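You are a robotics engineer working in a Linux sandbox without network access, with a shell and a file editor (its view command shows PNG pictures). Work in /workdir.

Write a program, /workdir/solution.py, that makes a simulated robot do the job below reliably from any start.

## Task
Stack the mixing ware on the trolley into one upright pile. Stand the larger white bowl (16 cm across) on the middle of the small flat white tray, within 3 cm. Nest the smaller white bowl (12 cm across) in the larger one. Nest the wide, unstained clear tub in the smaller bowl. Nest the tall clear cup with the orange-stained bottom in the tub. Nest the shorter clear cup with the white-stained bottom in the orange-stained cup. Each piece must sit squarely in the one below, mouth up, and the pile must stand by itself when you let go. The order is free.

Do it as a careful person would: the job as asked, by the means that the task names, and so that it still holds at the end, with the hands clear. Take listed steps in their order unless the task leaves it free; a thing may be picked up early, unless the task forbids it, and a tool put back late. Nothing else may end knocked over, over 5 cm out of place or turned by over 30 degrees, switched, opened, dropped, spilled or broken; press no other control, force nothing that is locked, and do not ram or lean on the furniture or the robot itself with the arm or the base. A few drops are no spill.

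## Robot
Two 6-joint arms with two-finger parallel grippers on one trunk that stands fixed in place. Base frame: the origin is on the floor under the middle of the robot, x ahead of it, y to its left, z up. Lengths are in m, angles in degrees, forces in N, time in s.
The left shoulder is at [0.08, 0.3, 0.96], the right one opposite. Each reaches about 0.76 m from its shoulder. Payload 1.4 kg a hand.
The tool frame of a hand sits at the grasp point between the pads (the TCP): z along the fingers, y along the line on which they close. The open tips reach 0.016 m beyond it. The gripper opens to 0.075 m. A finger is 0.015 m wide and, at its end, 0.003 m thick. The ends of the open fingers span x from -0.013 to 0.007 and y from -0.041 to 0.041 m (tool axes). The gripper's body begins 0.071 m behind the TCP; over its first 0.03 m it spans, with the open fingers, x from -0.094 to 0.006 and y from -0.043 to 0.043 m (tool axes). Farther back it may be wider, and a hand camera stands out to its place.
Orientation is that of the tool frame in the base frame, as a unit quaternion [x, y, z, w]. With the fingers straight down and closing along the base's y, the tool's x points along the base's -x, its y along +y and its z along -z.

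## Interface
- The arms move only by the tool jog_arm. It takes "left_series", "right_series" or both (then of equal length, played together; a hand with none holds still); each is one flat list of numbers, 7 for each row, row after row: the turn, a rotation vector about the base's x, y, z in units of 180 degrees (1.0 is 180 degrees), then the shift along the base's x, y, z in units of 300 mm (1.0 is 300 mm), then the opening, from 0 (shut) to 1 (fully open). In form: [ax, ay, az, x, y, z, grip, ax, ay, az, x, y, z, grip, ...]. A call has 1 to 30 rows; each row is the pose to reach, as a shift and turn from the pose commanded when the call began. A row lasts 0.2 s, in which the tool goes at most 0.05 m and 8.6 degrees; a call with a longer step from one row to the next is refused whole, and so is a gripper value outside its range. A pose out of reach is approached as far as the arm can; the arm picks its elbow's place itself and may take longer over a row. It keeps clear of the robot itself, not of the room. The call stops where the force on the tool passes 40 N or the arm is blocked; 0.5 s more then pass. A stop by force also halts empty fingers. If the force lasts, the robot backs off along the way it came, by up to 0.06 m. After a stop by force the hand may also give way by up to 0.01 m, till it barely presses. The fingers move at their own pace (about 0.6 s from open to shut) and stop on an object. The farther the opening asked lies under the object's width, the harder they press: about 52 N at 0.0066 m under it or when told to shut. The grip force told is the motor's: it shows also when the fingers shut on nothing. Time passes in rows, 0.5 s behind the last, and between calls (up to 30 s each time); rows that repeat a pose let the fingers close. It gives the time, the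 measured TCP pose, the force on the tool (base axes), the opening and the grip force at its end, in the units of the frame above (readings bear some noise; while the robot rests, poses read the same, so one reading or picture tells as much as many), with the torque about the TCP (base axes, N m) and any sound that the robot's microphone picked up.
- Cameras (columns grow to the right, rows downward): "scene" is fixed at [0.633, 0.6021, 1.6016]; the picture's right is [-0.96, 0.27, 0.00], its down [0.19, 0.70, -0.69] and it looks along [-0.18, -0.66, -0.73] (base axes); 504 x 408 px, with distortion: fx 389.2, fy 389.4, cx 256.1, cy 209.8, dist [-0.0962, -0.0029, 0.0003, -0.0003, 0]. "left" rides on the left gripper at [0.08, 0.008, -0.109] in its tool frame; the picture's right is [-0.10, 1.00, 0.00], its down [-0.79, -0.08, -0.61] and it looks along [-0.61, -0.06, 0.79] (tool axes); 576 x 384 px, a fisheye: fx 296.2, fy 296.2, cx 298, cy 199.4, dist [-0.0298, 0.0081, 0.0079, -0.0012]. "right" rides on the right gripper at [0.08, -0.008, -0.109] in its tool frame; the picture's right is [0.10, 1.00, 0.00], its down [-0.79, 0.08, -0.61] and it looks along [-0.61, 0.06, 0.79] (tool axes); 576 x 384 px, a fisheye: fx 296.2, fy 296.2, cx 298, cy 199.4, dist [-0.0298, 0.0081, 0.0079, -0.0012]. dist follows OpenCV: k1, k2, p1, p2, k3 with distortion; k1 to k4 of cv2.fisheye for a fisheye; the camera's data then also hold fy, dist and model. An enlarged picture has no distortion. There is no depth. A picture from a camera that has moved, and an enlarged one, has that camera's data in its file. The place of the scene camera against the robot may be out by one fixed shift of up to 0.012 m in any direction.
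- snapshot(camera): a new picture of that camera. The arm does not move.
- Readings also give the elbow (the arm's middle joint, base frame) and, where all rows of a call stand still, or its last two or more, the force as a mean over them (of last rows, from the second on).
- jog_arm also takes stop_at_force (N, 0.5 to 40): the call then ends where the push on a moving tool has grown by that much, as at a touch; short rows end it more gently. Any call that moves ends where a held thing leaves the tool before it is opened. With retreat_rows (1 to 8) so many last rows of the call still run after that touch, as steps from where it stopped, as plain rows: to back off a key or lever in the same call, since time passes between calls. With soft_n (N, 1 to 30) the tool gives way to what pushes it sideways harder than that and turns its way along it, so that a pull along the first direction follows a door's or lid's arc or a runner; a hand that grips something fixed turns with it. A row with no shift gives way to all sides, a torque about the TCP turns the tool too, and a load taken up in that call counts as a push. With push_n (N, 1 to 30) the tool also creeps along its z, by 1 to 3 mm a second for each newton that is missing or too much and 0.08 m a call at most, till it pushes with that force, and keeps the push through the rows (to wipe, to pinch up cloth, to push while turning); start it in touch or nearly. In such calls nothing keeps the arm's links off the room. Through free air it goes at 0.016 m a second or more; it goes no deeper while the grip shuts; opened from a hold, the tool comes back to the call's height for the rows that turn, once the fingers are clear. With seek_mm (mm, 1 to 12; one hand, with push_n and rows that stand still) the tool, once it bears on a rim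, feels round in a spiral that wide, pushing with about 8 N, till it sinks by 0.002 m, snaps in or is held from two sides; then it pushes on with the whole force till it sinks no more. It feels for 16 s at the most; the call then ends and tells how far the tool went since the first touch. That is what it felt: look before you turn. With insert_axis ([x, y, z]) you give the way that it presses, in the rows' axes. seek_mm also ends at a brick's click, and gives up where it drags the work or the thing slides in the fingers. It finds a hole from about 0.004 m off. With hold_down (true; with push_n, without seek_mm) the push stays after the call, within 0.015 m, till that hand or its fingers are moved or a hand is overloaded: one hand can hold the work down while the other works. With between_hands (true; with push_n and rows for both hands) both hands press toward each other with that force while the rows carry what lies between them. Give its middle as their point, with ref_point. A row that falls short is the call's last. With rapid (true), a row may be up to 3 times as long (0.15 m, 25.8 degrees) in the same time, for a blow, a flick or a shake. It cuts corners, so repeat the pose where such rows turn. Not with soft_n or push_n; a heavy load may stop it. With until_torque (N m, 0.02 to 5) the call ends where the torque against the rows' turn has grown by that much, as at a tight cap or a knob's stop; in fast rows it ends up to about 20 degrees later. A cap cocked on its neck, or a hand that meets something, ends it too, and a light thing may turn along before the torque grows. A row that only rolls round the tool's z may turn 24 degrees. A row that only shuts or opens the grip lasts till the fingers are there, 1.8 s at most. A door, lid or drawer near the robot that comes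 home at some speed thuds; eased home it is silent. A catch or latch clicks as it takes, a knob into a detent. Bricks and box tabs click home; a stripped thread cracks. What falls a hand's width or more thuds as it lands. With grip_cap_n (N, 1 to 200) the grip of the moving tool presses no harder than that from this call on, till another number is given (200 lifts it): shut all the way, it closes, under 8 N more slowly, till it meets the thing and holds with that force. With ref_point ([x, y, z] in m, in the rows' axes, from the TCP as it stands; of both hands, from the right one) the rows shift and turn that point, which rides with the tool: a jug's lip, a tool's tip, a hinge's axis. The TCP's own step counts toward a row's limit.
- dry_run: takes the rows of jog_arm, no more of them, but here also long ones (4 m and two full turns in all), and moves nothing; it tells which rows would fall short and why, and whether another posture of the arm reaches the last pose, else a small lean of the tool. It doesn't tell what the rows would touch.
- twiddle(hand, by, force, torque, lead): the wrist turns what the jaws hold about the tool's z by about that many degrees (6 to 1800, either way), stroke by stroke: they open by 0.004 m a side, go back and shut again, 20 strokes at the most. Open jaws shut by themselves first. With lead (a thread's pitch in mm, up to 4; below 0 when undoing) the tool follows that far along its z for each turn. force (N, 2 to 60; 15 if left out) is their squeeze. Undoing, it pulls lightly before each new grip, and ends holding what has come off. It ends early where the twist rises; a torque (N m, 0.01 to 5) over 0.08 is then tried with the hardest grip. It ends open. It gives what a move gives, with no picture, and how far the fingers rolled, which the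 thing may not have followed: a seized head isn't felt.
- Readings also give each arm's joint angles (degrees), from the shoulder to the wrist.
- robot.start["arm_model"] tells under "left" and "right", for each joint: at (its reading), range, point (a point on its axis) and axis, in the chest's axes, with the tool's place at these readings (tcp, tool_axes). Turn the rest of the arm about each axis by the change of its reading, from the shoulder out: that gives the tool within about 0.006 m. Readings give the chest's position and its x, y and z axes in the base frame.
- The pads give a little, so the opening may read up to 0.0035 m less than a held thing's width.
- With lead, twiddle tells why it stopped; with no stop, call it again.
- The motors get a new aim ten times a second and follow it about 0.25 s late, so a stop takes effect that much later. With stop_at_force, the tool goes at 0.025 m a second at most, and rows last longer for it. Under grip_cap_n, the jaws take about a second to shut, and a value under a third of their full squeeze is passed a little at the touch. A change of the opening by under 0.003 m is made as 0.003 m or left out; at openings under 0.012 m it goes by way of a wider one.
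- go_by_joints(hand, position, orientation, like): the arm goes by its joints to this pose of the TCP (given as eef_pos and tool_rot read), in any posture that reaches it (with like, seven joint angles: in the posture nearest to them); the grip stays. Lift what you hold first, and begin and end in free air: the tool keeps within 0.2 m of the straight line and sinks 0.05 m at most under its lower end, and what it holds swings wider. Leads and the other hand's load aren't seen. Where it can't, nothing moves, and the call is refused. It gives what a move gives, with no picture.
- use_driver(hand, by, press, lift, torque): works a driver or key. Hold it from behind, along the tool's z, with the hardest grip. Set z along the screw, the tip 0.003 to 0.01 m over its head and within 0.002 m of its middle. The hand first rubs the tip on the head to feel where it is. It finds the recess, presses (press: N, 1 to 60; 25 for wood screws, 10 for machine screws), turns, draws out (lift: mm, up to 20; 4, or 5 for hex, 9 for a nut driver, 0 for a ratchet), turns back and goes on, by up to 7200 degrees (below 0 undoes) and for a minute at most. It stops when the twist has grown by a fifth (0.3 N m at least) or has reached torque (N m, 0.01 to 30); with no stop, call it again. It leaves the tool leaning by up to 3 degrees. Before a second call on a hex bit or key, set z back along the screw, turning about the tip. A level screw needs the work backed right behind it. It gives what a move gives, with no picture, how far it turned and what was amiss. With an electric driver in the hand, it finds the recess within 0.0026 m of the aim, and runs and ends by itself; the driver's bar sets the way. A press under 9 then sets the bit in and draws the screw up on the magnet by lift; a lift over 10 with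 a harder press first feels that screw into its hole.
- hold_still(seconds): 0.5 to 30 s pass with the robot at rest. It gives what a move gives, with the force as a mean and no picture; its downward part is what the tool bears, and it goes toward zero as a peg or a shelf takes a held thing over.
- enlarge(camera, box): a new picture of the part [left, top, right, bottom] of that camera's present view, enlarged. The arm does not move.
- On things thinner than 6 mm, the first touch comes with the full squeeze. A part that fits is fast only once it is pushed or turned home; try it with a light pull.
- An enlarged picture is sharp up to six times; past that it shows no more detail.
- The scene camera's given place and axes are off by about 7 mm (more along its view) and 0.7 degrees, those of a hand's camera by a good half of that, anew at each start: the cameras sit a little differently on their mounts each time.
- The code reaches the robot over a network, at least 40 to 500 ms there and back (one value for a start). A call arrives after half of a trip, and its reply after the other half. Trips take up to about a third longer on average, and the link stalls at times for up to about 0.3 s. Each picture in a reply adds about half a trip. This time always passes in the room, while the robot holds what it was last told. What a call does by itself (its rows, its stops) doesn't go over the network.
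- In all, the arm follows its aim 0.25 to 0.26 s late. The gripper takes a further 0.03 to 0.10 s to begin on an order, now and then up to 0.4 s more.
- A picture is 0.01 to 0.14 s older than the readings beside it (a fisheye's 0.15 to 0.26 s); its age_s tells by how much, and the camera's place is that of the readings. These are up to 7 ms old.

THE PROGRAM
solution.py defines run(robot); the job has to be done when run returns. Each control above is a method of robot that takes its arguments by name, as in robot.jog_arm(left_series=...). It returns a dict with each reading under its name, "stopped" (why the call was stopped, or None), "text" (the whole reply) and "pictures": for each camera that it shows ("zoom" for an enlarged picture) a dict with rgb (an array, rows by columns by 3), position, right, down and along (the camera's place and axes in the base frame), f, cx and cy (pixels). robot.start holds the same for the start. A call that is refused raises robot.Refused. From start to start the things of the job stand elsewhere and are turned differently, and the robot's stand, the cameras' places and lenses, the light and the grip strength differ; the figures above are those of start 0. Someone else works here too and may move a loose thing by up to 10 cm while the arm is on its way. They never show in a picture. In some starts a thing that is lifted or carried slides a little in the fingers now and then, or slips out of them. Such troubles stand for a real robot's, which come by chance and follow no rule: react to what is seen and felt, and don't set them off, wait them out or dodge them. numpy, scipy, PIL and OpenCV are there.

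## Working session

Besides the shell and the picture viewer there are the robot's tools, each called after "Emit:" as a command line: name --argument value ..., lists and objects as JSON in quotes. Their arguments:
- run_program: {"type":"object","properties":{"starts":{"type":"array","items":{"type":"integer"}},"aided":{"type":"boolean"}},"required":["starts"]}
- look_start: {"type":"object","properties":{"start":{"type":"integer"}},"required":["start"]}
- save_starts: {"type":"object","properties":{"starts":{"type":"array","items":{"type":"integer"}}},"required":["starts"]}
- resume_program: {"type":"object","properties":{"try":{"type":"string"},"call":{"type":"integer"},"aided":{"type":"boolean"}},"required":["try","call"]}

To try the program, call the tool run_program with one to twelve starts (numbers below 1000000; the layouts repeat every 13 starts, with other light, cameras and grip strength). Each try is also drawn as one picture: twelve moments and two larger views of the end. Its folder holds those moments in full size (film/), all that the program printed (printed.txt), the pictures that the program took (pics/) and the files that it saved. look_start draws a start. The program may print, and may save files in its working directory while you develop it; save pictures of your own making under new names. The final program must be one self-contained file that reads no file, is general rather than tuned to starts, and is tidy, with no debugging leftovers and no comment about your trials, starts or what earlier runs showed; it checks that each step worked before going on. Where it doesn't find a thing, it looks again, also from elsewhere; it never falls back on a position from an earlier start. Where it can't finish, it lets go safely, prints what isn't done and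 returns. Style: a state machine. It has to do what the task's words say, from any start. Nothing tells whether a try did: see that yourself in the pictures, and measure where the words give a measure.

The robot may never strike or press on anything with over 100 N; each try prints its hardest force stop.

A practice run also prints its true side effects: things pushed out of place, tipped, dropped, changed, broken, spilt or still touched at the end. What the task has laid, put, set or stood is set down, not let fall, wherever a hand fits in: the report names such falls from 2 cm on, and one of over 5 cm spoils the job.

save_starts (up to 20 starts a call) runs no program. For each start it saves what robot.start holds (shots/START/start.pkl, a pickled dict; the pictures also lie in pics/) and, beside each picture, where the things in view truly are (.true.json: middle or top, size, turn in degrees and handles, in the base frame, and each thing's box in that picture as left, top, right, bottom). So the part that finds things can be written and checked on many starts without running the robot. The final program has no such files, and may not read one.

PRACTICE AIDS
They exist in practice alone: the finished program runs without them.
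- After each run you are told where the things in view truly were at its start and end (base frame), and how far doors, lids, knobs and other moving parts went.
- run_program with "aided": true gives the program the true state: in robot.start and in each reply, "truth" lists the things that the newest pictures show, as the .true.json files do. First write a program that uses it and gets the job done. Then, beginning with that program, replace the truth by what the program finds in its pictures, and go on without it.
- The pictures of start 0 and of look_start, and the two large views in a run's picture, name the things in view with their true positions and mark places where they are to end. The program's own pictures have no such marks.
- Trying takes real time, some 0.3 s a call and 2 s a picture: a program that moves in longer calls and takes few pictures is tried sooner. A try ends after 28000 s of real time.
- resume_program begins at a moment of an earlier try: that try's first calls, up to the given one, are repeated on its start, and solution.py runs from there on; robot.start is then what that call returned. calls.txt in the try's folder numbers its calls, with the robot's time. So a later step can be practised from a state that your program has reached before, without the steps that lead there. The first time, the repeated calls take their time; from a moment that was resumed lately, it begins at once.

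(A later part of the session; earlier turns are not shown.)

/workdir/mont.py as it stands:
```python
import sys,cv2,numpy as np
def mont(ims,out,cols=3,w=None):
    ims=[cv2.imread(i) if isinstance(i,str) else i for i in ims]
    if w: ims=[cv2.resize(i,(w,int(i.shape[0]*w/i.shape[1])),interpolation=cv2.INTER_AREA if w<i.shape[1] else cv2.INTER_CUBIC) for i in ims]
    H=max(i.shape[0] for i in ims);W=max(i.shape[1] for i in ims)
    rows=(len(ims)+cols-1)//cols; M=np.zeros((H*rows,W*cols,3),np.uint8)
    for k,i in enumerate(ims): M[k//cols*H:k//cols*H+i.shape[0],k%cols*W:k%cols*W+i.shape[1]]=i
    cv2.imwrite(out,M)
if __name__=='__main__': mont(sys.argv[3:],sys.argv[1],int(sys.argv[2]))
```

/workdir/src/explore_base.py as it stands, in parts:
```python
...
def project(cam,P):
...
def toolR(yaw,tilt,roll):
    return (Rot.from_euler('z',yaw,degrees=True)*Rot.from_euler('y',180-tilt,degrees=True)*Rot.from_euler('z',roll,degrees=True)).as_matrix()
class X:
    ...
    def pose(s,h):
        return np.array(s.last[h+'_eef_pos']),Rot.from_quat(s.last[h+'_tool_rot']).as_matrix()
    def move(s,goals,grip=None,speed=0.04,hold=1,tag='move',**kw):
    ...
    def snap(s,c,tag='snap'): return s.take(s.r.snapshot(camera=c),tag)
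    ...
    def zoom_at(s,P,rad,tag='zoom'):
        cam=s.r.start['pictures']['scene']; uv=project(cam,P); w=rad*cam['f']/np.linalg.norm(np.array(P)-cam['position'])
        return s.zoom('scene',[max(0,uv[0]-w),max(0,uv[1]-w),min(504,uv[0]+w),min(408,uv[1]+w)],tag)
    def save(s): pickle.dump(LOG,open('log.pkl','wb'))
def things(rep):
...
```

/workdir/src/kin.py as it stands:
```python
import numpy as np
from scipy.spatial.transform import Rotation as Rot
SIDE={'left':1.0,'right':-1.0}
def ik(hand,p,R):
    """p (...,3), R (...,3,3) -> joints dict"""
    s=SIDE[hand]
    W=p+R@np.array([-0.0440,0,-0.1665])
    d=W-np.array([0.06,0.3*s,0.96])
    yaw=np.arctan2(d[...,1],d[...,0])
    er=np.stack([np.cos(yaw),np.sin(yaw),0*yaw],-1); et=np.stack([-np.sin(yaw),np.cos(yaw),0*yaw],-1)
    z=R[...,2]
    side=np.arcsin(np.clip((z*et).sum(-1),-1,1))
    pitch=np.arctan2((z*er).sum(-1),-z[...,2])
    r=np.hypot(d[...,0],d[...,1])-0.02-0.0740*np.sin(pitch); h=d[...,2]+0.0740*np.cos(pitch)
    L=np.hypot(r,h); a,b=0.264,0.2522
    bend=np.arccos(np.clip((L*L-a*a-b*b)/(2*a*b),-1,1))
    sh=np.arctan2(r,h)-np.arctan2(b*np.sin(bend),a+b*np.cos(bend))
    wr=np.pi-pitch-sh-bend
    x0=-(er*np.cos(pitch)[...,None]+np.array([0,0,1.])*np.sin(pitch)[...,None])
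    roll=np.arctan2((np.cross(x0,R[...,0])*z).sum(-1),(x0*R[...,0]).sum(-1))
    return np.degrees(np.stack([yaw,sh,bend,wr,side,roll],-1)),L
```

View /workdir/v/a.png

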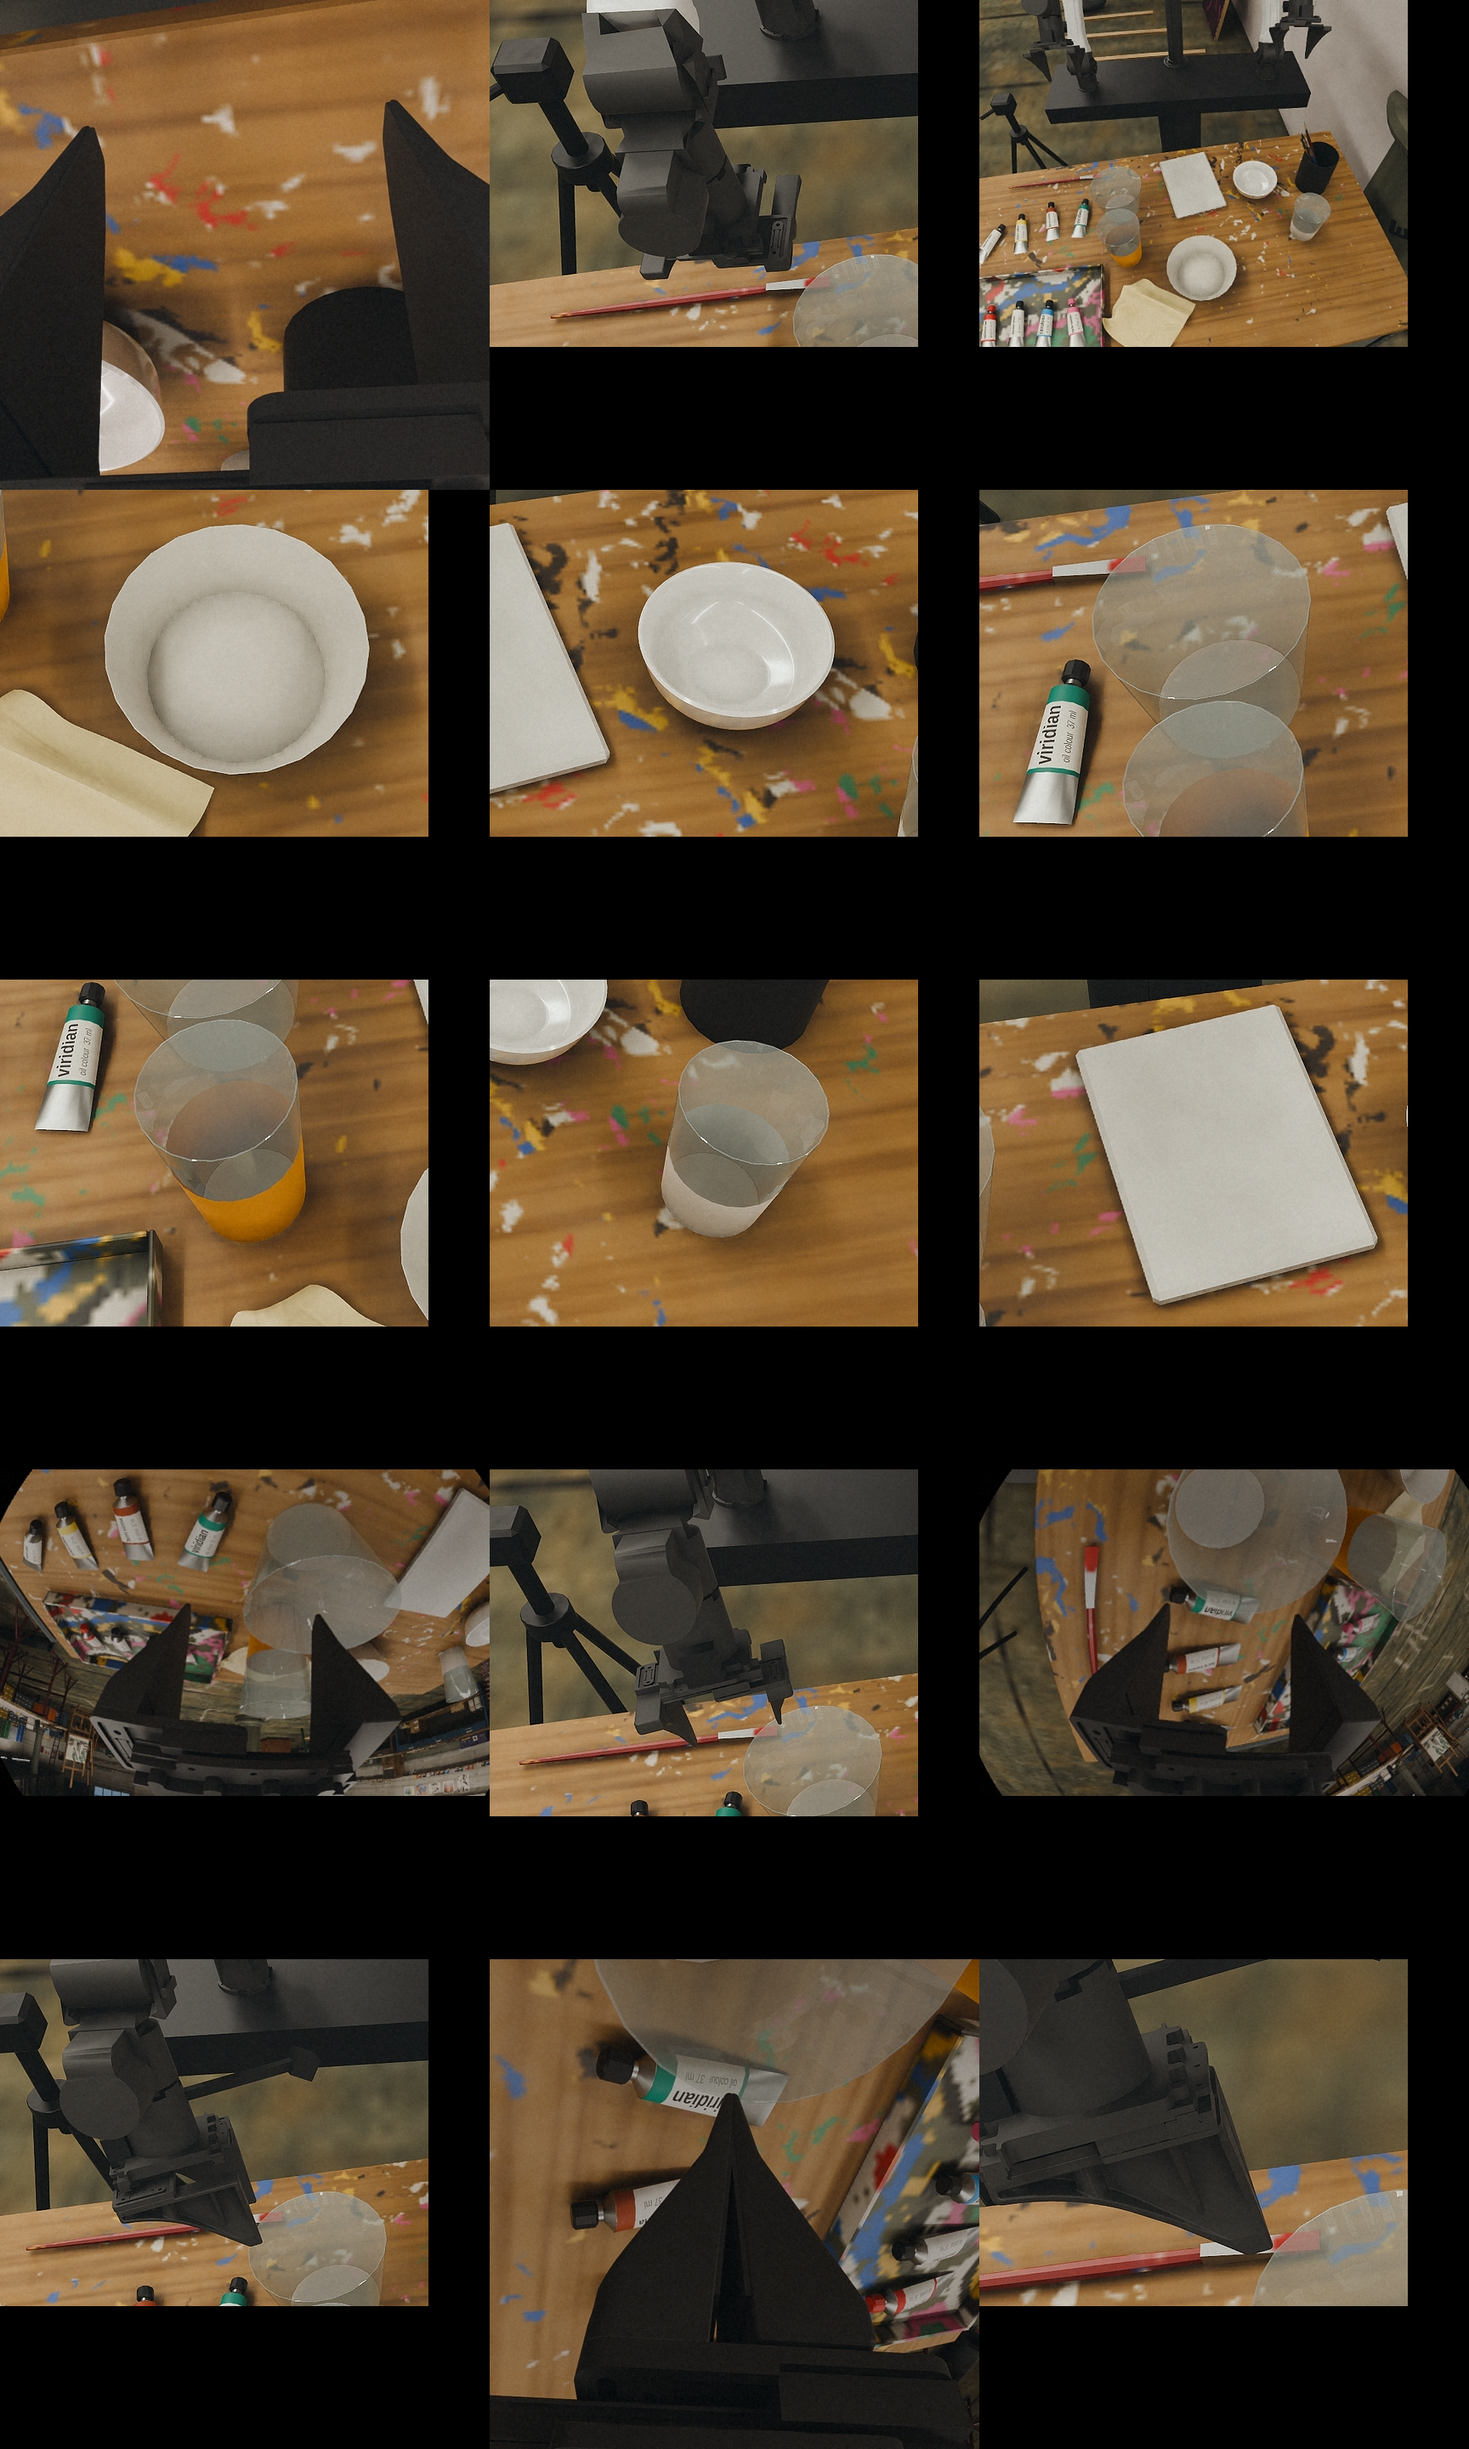

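```bash
cd /workdir
cat > src/e2.py <<'E'
def run(robot):
    x=X(robot)
    T=things(robot.start)
    x.move({h:(x.pose(h)[0]+[0,0,.10],x.pose(h)[1]) for h in SIDE})
    x.move({h:([x.pose(h)[0][0]+.02,x.pose(h)[0][1],1.1],toolR(0,35,0)) for h in SIDE})
    x.move({h:([0.27,0.3*SIDE[h],1.1],toolR(0,35,0)) for h in SIDE})
    x.snap('scene')
    for n in ('bowl','dish','tub','tall','short','tray','tin'):
        rep=x.zoom_at(T[n]['centre'],.09 if n not in('tray','tin') else .15,n)
    for h,names in (('right',('tub','tall','bowl')),('left',('dish','bowl','short'))):
        s=SIDE[h]
        x.move({h:([0.4,0.1*s,1.08],toolR(-30*s,40,0))})
        for n in names:
            c=np.array(T[n]['centre']); top=T[n]['foot_top_z'][1]
            yaw=np.degrees(np.arctan2(c[1]-.3*s,c[0]-.06)); e=np.array([np.cos(np.radians(yaw)),np.sin(np.radians(yaw)),0])
            for roll in (0,60*s):
                if h=='left' and roll: continue
                x.move({h:(np.r_[c[:2],max(top+.05,.99 if n!='short' else 1.02)]-e*.05,toolR(yaw,50 if n in('bowl','short','tall') else 35,roll))},hold=2)
                x.snap(h,'view_'+n)
        x.move({h:([0.4,0.1*s,1.08],toolR(-30*s,40,0))})
        x.move({h:([0.27,0.3*s,1.1],toolR(0,35,0))})
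    x.save()
E
cat src/kin.py src/explore_base.py src/e2.py > solution.py
```

```text
(no output)
```

Emit:
run_program --starts '[3,11,12]' --aided true

```text
start 3: the program ran to its end; ended at 49 s after 35 calls; force stops 0; side effects: none; picture: runs/003_start3/film.png
truly, at the start (base frame, m): mixing bowl middle [0.71, 0.0, 0.826], turned 90.0 degrees; mixing tray middle [0.416, -0.005, 0.806], turned 164.0 degrees; weighing dish middle [0.428, 0.178, 0.823], turned 100.0 degrees; clear tub middle [0.52, -0.18, 0.85], turned 90.0 degrees; mixing cup middle [0.66, -0.16, 0.87], turned 90.0 degrees; mixing cup middle [0.702, 0.236, 0.855], turned -94.0 degrees; flat brush middle [0.417, -0.376, 0.805], turned 94.0 degrees; flat brush middle [0.461, 0.336, 0.912], turned -96.0 degrees; paint tube middle [0.548, -0.284, 0.812], turned 173.0 degrees; flat brush middle [0.472, 0.338, 0.896], turned -95.0 degrees; paint tube middle [0.55, -0.364, 0.812], turned -171.0 degrees; round brush middle [0.482, 0.331, 0.906], turned -94.0 degrees; brush tin middle [0.484, 0.353, 0.862], turned 90.0 degrees; flat brush middle [0.493, 0.336, 0.898], turned -93.0 degrees; flat brush middle [0.504, 0.335, 0.905], turned -92.0 degrees; paint tube middle [0.582, -0.442, 0.812], turned -173.0 degrees
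truly, at the end (base frame, m): mixing bowl middle [0.71, 0.0, 0.826], turned 90.0 degrees; mixing tray middle [0.416, -0.005, 0.806], turned 164.0 degrees; weighing dish middle [0.428, 0.178, 0.823], turned 100.0 degrees; clear tub middle [0.52, -0.18, 0.85], turned 90.0 degrees; mixing cup middle [0.66, -0.16, 0.87], turned 90.0 degrees; mixing cup middle [0.702, 0.236, 0.855], turned -94.0 degrees; flat brush middle [0.461, 0.336, 0.912], turned -96.0 degrees; flat brush middle [0.472, 0.338, 0.896], turned -95.0 degrees; round brush middle [0.482, 0.331, 0.906], turned -94.0 degrees; flat brush middle [0.493, 0.336, 0.898], turned -93.0 degrees; flat brush middle [0.504, 0.335, 0.905], turned -92.0 degrees; flat brush middle [0.417, -0.376, 0.805], turned 94.0 degrees; brush tin middle [0.484, 0.353, 0.862], turned 90.0 degrees; paint tube middle [0.548, -0.284, 0.812], turned 173.0 degrees; paint tube middle [0.55, -0.364, 0.812], turned -171.0 degrees; paint tube middle [0.582, -0.442, 0.812], turned -173.0 degrees
 w 0.075 0.1 None []
move left t 3.5 pos [0.3239 0.2991 1.0961] err mm [-2.1 -1.2 -3.9] deg [ 0.1  1.2 -0.2] F [1.4, 0.6, 0.9] w 0.075 0.0 None []
move right t 3.5 pos [ 0.4183 -0.2999  1.0997] err mm [-1.5 -0.1 -0.3] deg [0.2 0.4 0.1] F [0.0, -0.1, -0.3] w 0.075 0.1 None []
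move left t 5.3 pos [0.2725 0.2992 1.1023] err mm [ 2.5 -0.8  2.3] deg [ 0.1 -0.5 -0.2] F [1.1, 0.6, 3.1] w 0.075 0.1 None []
move right t 5.3 pos [ 0.2714 -0.2996  1.1013] err mm [1.4 0.4 1.3] deg [ 0.1 -0.6  0.3] F [0.6, -1.3, 2.3] w 0.075 0.1 None []
move right t 10.8 pos [ 0.3978 -0.1044  1.0795] err mm [-2.2 -4.4 -0.5] deg [ 0.2  0.1 -0.7] F [-2.8, -2.6, -2.6] w 0.075 0.2 None []
move right t 12.8 pos [ 0.4706 -0.1943  0.9958] err mm [-1.  -1.7  5.8] deg [ 0.3 -0.6  0. ] F [-1.3, 0.2, 1.3] w 0.075 0.1 None []
move right t 15.9 pos [ 0.4713 -0.1934  0.9868] err mm [-0.3 -0.8 -3.2] deg [ 0.2  0.8 -0.5] F [3.0, 0.4, 1.1] w 0.075 0.0 None []
move right t 19.3 pos [ 0.6073 -0.1688  0.9933] err mm [-4.   2.6  3.3] deg [-0.  -0.   0.5] F [-5.6, -0.8, -1.6] w 0.075 0.1 None []
move right t 22.7 pos [ 0.6117 -0.1714  0.9828] err mm [ 0.4 -0.  -7.2] deg [ 0.3  0.8 -0.2] F [4.6, 1.7, 1.7] w 0.075 0.0 None []
move right t 25.3 pos [ 0.6533 -0.0538  1.0028] err mm [-11.3 -32.8  12.8] deg [-8.3 -4.7  5.3] F [-7.6, -4.1, -1.2] w 0.075 0.0 None []
move right t 28.5 pos [ 0.6547 -0.0523  0.9894] err mm [ -9.9 -31.3  -0.6] deg [-7.5 -4.7  5.4] F [9.3, 5.1, 3.4] w 0.075 0.1 None []
move right t 31.4 pos [ 0.3911 -0.1312  1.0803] err mm [ -8.9 -31.2   0.3] deg [-7.6 -4.   7. ] F [3.4, 1.4, 2.7] w 0.075 0.1 None []
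move right t 33.6 pos [ 0.259  -0.3297  1.1028] err mm [-11.  -29.7   2.8] deg [-7.6 -0.1  7.6] F [0.9, 1.0, 1.6] w 0.075 0.2 None []
move left t 35.8 pos [0.3973 0.1015 1.0809] err mm [-2.7  1.5  0.9] deg [0.3 0.3 0.6] F [-3.2, 2.9, -3.1] w 0.075 0.0 None []
move left t 37.8 pos [0.382 0.191 0.99 ] err mm [ 1.5 -2.7  0. ] deg [ 0.4  0.3 -0. ] F [0.3, -0.8, -0.1] w 0.075 0.0 None []
move left t 40.8 pos [0.6448 0.0368 0.9991] err mm [-19.8  15.8   9.1] deg [-0.4 -0.4  0.9] F [-5.0, 2.1, 0.3] w 0.075 0.1 None []
move left t 43.6 pos [0.6318 0.2545 1.0162] err mm [-20.4  13.5  -3.8] deg [-0.   1.1  0.7] F [7.7, -1.0, 3.6] w 0.075 0.0 None []
move left t 46.6 pos [0.3817 0.1132 1.0782] err mm [-18.3  13.2  -1.8] deg [0.5 0.7 0.4] F [3.1, -1.4, 1.8] w 0.075 0.1 None []
move left t 48.8 pos [0.2504 0.3154 1.102 ] err mm [-19.6  15.4   2. ] deg [0.4 0.8 0.7] F [0.3, 0.2, 1.8] w 0.075 0.0 None []

start 11: the program ran to its end; ended at 49 s after 35 calls; force stops 0; side effects: none; picture: runs/003_start11/film.png
truly, at the start (base frame, m): mixing bowl middle [0.714, 0.017, 0.826], turned 95.0 degrees; mixing tray middle [0.486, 0.008, 0.806], turned 23.0 degrees; weighing dish middle [0.536, 0.194, 0.823], turned -90.0 degrees; clear tub middle [0.52, -0.18, 0.85], turned 90.0 degrees; mixing cup middle [0.66, -0.16, 0.87], turned 90.0 degrees; mixing cup middle [0.725, 0.188, 0.855], turned -110.0 degrees; flat brush middle [0.417, -0.376, 0.805], turned 94.0 degrees; flat brush middle [0.461, 0.336, 0.912], turned -96.0 degrees; paint tube middle [0.548, -0.284, 0.812], turned 173.0 degrees; flat brush middle [0.472, 0.338, 0.896], turned -95.0 degrees; paint tube middle [0.55, -0.364, 0.812], turned -171.0 degrees; round brush middle [0.482, 0.331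, 0.906], turned -94.0 degrees; brush tin middle [0.484, 0.353, 0.862], turned 90.0 degrees; flat brush middle [0.493, 0.336, 0.898], turned -93.0 degrees; flat brush middle [0.504, 0.335, 0.905], turned -92.0 degrees; paint tube middle [0.582, -0.442, 0.812], turned -173.0 degrees
truly, at the end (base frame, m): mixing bowl middle [0.714, 0.017, 0.826], turned 95.0 degrees; mixing tray middle [0.486, 0.008, 0.806], turned 23.0 degrees; weighing dish middle [0.536, 0.194, 0.823], turned -90.0 degrees; clear tub middle [0.52, -0.18, 0.85], turned 90.0 degrees; mixing cup middle [0.66, -0.16, 0.87], turned 90.0 degrees; mixing cup middle [0.725, 0.188, 0.855], turned -110.0 degrees; flat brush middle [0.461, 0.336, 0.912], turned -96.0 degrees; flat brush middle [0.472, 0.338, 0.896], turned -95.0 degrees; round brush middle [0.482, 0.331, 0.906], turned -94.0 degrees; flat brush middle [0.493, 0.336, 0.898], turned -93.0 degrees; flat brush middle [0.504, 0.335, 0.905], turned -92.0 degrees; flat brush middle [0.417, -0.376, 0.805], turned 94.0 degrees; brush tin middle [0.484, 0.353, 0.862], turned 90.0 degrees; paint tube middle [0.55, -0.364, 0.812], turned -171.0 degrees; paint tube middle [0.548, -0.284, 0.812], turned 173.0 degrees; paint tube middle [0.582, -0.442, 0.812], turned -173.0 degrees
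[]
move left t 3.4 pos [0.3231 0.2979 1.0941] err mm [-2.4  0.1 -5.9] deg [ 0.   1.4 -0.1] F [0.2, 0.3, -3.1] w 0.075 0.1 None []
move right t 3.4 pos [ 0.4184 -0.3006  1.0986] err mm [ 1.5  1.  -1.4] deg [ 0.   0.4 -0.1] F [2.7, -0.6, 1.9] w 0.075 0.1 None []
move left t 5.2 pos [0.2712 0.3    1.1   ] err mm [1.2 0.  0. ] deg [-0.  -0.5  0.1] F [-0.8, -2.0, -0.5] w 0.075 0.0 None []
move right t 5.2 pos [ 0.2739 -0.3009  1.1023] err mm [ 3.9 -0.9  2.3] deg [ 0.  -0.6 -0.1] F [1.2, -1.2, 2.8] w 0.075 0.1 None []
move right t 10.9 pos [ 0.3962 -0.1045  1.0791] err mm [-3.8 -4.5 -0.9] deg [-0.2  0.2 -0.7] F [-3.8, -2.1, -3.0] w 0.075 0.0 None []
move right t 12.9 pos [ 0.4683 -0.1928  0.9956] err mm [-3.3 -0.2  5.6] deg [ 0.4 -0.4 -0.1] F [-0.9, -0.3, 0.9] w 0.075 0.0 None []
move right t 16.1 pos [ 0.4715 -0.1936  0.9864] err mm [-0.1 -1.  -3.6] deg [ 0.4  0.9 -0.4] F [3.0, 1.0, 0.8] w 0.075 0.2 None []
move right t 19.5 pos [ 0.6088 -0.1698  0.9915] err mm [-2.5  1.6  1.5] deg [-0.   0.3  0.4] F [-6.1, 0.1, -1.8] w 0.075 0.1 None []
move right t 22.9 pos [ 0.6111 -0.1731  0.9824] err mm [-0.2 -1.7 -7.6] deg [ 0.2  1.3 -0.5] F [5.0, 0.8, 0.6] w 0.075 0.0 None []
move right t 25.3 pos [ 0.6519 -0.0565  0.9937] err mm [-17.1 -51.7   3.7] deg [-12.4  -4.8   7.5] F [-0.8, -0.9, 0.0] w 0.075 0.0 None []
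move right t 28.7 pos [ 0.6532 -0.055   0.9798] err mm [-15.8 -50.2 -10.2] deg [-11.3  -5.8   7.5] F [5.8, 2.0, 0.8] w 0.075 0.1 None []
move right t 31.7 pos [ 0.3867 -0.1471  1.0805] err mm [-13.3 -47.1   0.5] deg [-11.   -5.2  10.1] F [2.8, 2.8, 3.0] w 0.075 0.1 None []
move right t 33.9 pos [ 0.2554 -0.3477  1.0981] err mm [-14.6 -47.7  -1.9] deg [-10.6   1.6  10.3] F [1.2, 0.2, -2.0] w 0.075 0.1 None []
move left t 36.1 pos [0.3962 0.1038 1.0794] err mm [-3.8  3.8 -0.6] deg [0.2 0.3 0.6] F [-3.0, 3.0, -3.5] w 0.075 0.0 None []
move left t 38.2 pos [0.4848 0.2048 0.9894] err mm [-2.4 -0.1 -0.6] deg [ 0.   0.2 -0.1] F [-4.1, 0.3, -1.5] w 0.075 0.1 None []
move left t 40.9 pos [0.6502 0.0598 0.9948] err mm [-17.9  22.9   4.8] deg [0.1 0.9 1.8] F [-1.5, 0.7, -0.3] w 0.075 0.0 None []
move left t 43.5 pos [0.6584 0.216  1.0119] err mm [-17.3  19.7  -8.1] deg [0.3 2.2 1.4] F [7.6, -0.7, 1.8] w 0.075 0.0 None []
move left t 46.4 pos [0.3818 0.1185 1.0804] err mm [-18.2  18.5   0.4] deg [0.6 0.9 1. ] F [4.8, -1.7, 3.8] w 0.075 0.1 None []
move left t 48.6 pos [0.2513 0.3187 1.1013] err mm [-18.7  18.7   1.3] deg [0.3 1.6 1.2] F [0.1, -0.3, -1.1] w 0.075 0.0 None []

start 12: the program ran to its end; ended at 40 s after 35 calls; force stops 0; side effects: none; picture: runs/003_start12/film.png
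truly, at the start (base frame, m): mixing bowl middle [0.657, 0.081, 0.826], turned 4.0 degrees; mixing tray middle [0.428, 0.117, 0.806], turned -15.0 degrees; weighing dish middle [0.506, 0.282, 0.823], turned 0.0 degrees; clear tub middle [0.47, -0.08, 0.85], turned 90.0 degrees; mixing cup middle [0.61, -0.06, 0.87], turned 90.0 degrees; mixing cup middle [0.659, 0.224, 0.855], turned -5.0 degrees; flat brush middle [0.367, -0.276, 0.805], turned 94.0 degrees; paint tube middle [0.5, -0.264, 0.812], turned -171.0 degrees; round brush middle [0.432, 0.431, 0.906], turned -94.0 degrees; flat brush middle [0.411, 0.436, 0.912], turned -96.0 degrees; flat brush middle [0.422, 0.438, 0.896], turned -95.0 degrees; flat brush middle [0.443, 0.436, 0.898], turned -93.0 degrees; flat brush middle [0.454, 0.435, 0.905], turned -92.0 degrees; paint tube middle [0.532, -0.342, 0.812], turned -173.0 degrees; brush tin middle [0.434, 0.453, 0.862], turned 90.0 degrees; paint tube middle [0.498, -0.184, 0.812], turned 173.0 degrees
truly, at the end (base frame, m): mixing bowl middle [0.657, 0.081, 0.826], turned 4.0 degrees; mixing tray middle [0.428, 0.117, 0.806], turned -15.0 degrees; weighing dish middle [0.506, 0.282, 0.823], turned 0.0 degrees; clear tub middle [0.47, -0.08, 0.85], turned 90.0 degrees; mixing cup middle [0.61, -0.06, 0.87], turned 90.0 degrees; mixing cup middle [0.659, 0.224, 0.855], turned -5.0 degrees; flat brush middle [0.411, 0.436, 0.912], turned -96.0 degrees; round brush middle [0.432, 0.431, 0.906], turned -94.0 degrees; flat brush middle [0.422, 0.438, 0.896], turned -95.0 degrees; flat brush middle [0.443, 0.436, 0.898], turned -93.0 degrees; flat brush middle [0.454, 0.435, 0.905], turned -92.0 degrees; flat brush middle [0.367, -0.276, 0.805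], turned 94.0 degrees; brush tin middle [0.434, 0.453, 0.862], turned 90.0 degrees; paint tube middle [0.5, -0.264, 0.812], turned -171.0 degrees; paint tube middle [0.532, -0.342, 0.812], turned -173.0 degrees; paint tube middle [0.498, -0.184, 0.812], turned 173.0 degrees
-1.6, 0.0, -3.6] w 0.075 0.1 None []
move left t 3.2 pos [0.4165 0.2969 1.0972] err mm [-0.9 -0.6 -2.8] deg [ 0.   0.4 -0.1] F [0.1, 0.0, 0.4] w 0.075 0.0 None []
move right t 3.2 pos [ 0.4178 -0.3028  1.0993] err mm [ 1.4  0.5 -0.7] deg [-0.2  0.4 -0.1] F [3.4, -0.8, 3.3] w 0.075 0.1 None []
move left t 4.7 pos [0.2707 0.3006 1.1042] err mm [0.7 0.6 4.2] deg [ 0.2 -0.7  0.2] F [1.6, -2.2, 2.7] w 0.075 0.0 None []
move right t 4.7 pos [ 0.2732 -0.2992  1.1024] err mm [3.2 0.8 2.4] deg [-0.1 -0.7  0.1] F [-0.1, -0.4, 2.3] w 0.075 0.0 None []
move right t 7.5 pos [ 0.3985 -0.1042  1.0771] err mm [-1.5 -4.2 -2.9] deg [-0.2  0.3 -0.8] F [-3.9, -1.9, -2.4] w 0.075 0.1 None []
move right t 9.0 pos [ 0.4255 -0.1016  0.9945] err mm [-0.4  2.   4.5] deg [ 0.3 -0.6  0.1] F [0.4, 0.8, 1.2] w 0.075 0.2 None []
move right t 11.9 pos [ 0.4269 -0.1039  0.9867] err mm [ 1.  -0.3 -3.3] deg [ 0.1  0.6 -0.2] F [3.6, 2.0, 0.8] w 0.075 0.0 None []
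move right t 14.8 pos [ 0.5602 -0.0789  0.9906] err mm [-4.   1.1  0.6] deg [-0.1  0.1  0.9] F [-5.0, -1.1, -1.9] w 0.075 0.1 None []
move right t 17.6 pos [ 0.565  -0.0804  0.9833] err mm [ 0.8 -0.4 -6.7] deg [-0.1  0.9 -0.4] F [5.6, 1.9, 2.4] w 0.075 0.0 None []
move right t 19.9 pos [0.6088 0.035  0.9874] err mm [ -6.1 -19.1  -2.6] deg [-5.4 -2.9  3.5] F [5.6, 2.8, -0.5] w 0.075 0.0 None []
move right t 22.6 pos [0.6074 0.0351 0.9805] err mm [ -7.5 -19.   -9.5] deg [-4.8 -2.5  3.7] F [5.3, 3.0, 0.9] w 0.075 0.1 None []
move right t 25.3 pos [ 0.3946 -0.1151  1.0799] err mm [ -5.4 -15.1  -0.1] deg [-4.9 -2.7  4.8] F [2.5, 2.0, 3.0] w 0.075 0.0 None []
move right t 27.2 pos [ 0.2648 -0.3187  1.1032] err mm [ -5.2 -18.7   3.2] deg [-4.6 -0.2  4.8] F [0.7, 1.0, 2.1] w 0.075 0.0 None []
move left t 29.2 pos [0.3959 0.102  1.0799] err mm [-4.1  2.  -0.1] deg [0.3 0.3 0.7] F [-3.9, 1.5, -3.2] w 0.075 0.0 None []
move left t 31.4 pos [0.4549 0.2843 0.9949] err mm [-1.1  0.3  4.9] deg [ 0.2 -0.1  0.2] F [-1.3, 0.4, 0.9] w 0.075 0.1 None []
move left t 33.8 pos [0.6077 0.1013 0.992 ] err mm [-2.4  3.1  2. ] deg [ 0.  -0.2  0.6] F [-3.3, 1.6, -1.2] w 0.075 0.1 None []
move left t 35.7 pos [0.6121 0.2315 1.0136] err mm [ 2.7  1.2 -6.4] deg [0.1 0.4 0. ] F [3.6, 0.2, 0.2] w 0.075 0.1 None []
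move left t 38.0 pos [0.4031 0.1006 1.0732] err mm [ 3.1  0.6 -6.8] deg [ 0.3  0.8 -0.3] F [1.5, 0.5, -1.1] w 0.075 0.0 None []
move left t 39.9 pos [0.2732 0.2991 1.1023] err mm [ 3.2 -0.9  2.3] deg [ 0.1 -0.7  0.3] F [1.5, -2.7, 2.2] w 0.075 0.0 None []
```

```bash
cd /workdir; grep -h "" runs/003_start3/calls.txt | head -0; python3 - <<'E'
import pickle,sys
sys.path.insert(0,'src')
for s in (3,11,12):
    L=pickle.load(open(f'runs/003_start{s}/log.pkl','rb'))
    for tag,rep,cmd in L:
        for k,v in rep.items():
            if 'out of reach' in k: print(s,k[:6],v,rep[k.split()[0]+'_joint angles'])
E
python3 mont.py v/a.png 3 $(ls runs/003_start12/pics/*_{right,left}.png | grep -v 000_)
```

```text
3 right  row 7 (row 7: the arm is stretched; short by 0.013 m and 4.0 degrees) [23.6, 60.8, 0.0, 20.0, 48.2, 91.1, -11.5]
3 left h row 9 (row 9: the arm is stretched; short by 0.026 m and 1.0 degrees) [24.2, 62.4, 0.0, 17.1, 50.1, 90.2, 0.5]
11 right  row 6 (row 6: the arm is stretched; short by 0.007 m and 2.0 degrees) [23.8, 62.4, 0.0, 17.9, 50.4, 91.3, -16.3]
11 left h row 7 (row 7: the arm is stretched; short by 0.029 m and 2.0 degrees) [22.2, 63.2, 0.0, 15.6, 52.1, 90.3, 0.5]
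12 right  row 8 (row 8: the arm is stretched; short by 0.019 m and 7.0 degrees) [32.1, 62.5, 0.0, 19.2, 48.6, 90.9, -7.2]
```

View /workdir/v/a.png

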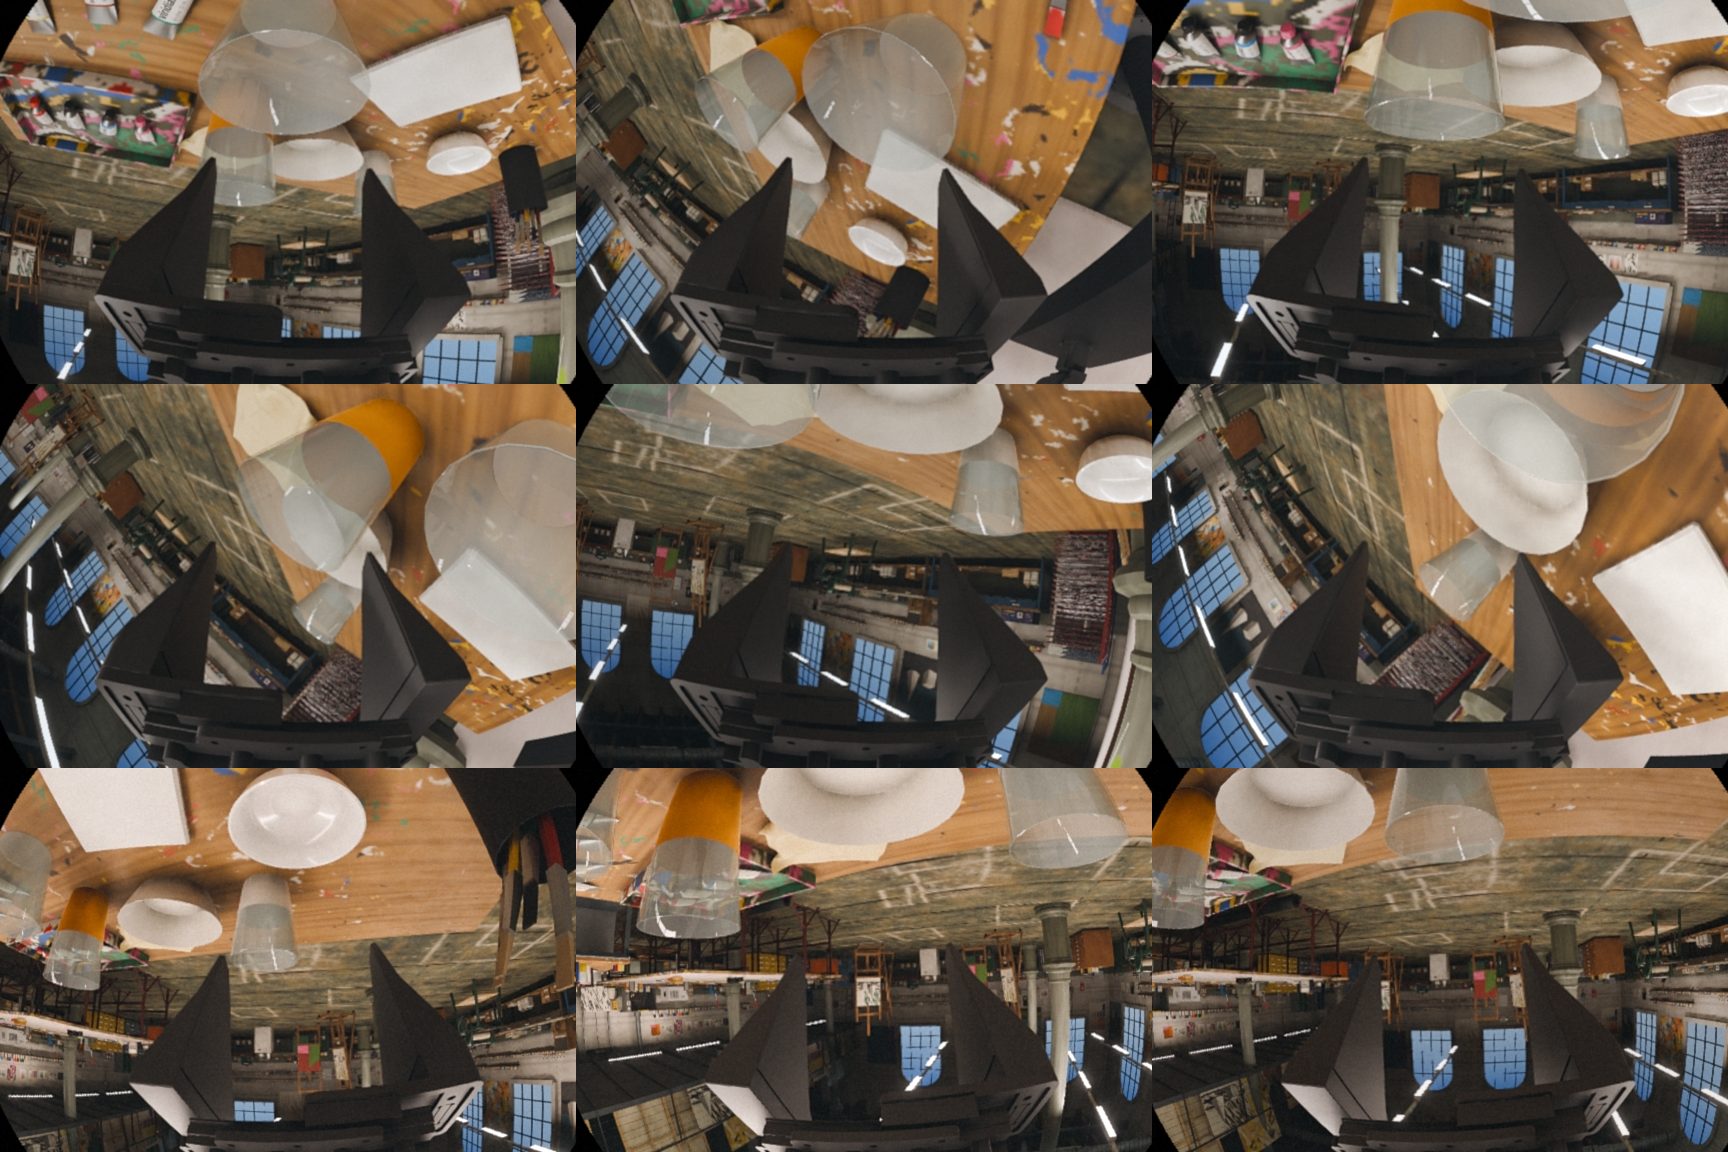

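```bash
cd /workdir; cat > vis0.py <<'E'
import sys,pickle,cv2,numpy as np
sys.path.insert(0,'src')
exec(open('src/kin.py').read()); exec(open('src/explore_base.py').read())
from mont import mont
SH={'bowl':dict(prof=[(.056,0),(.0795,.051)],rings=[]),
'dish':dict(prof=[(.028,0),(.040,.010),(.050,.022),(.056,.035),(.060,.046)],rings=[]),
'tub':dict(prof=[(.044,0),(.0645,.101)],rings=[]),
'tall':dict(prof=[(.034,0),(.0467,.14)],rings=[.07]),
'short':dict(prof=[(.031,0),(.0427,.11)],rings=[.045])}
def draw(img,cam,n,base,k=2):
    s=SH[n]; a=np.linspace(0,2*np.pi,60,endpoint=False); pr=np.array(s['prof'])
    for r,z in list(s['prof'])+[(np.interp(z,pr[:,1],pr[:,0]),z) for z in s['rings']]:
        P=base+np.c_[r*np.cos(a),r*np.sin(a),z+0*a]
        for u in project(cam,P): cv2.circle(img,(int((u[0]+.5)*k),int((u[1]+.5)*k)),1,(255,0,0),-1)
if __name__=='__main__':
    ims=[]
    L=pickle.load(open('runs/003_start11/log.pkl','rb')); T=things(L[0][1])
    for tag,rep,_ in L:
        if tag in SH:
            cam=rep['pictures']['zoom']; im=cv2.resize(cam['rgb'][...,::-1],None,fx=2,fy=2,interpolation=cv2.INTER_CUBIC)
            ims.append(im[:,100:-100])
    mont(ims,'v/a.png',3,640)
E
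python3 vis0.py
```

```text
(no output)
```

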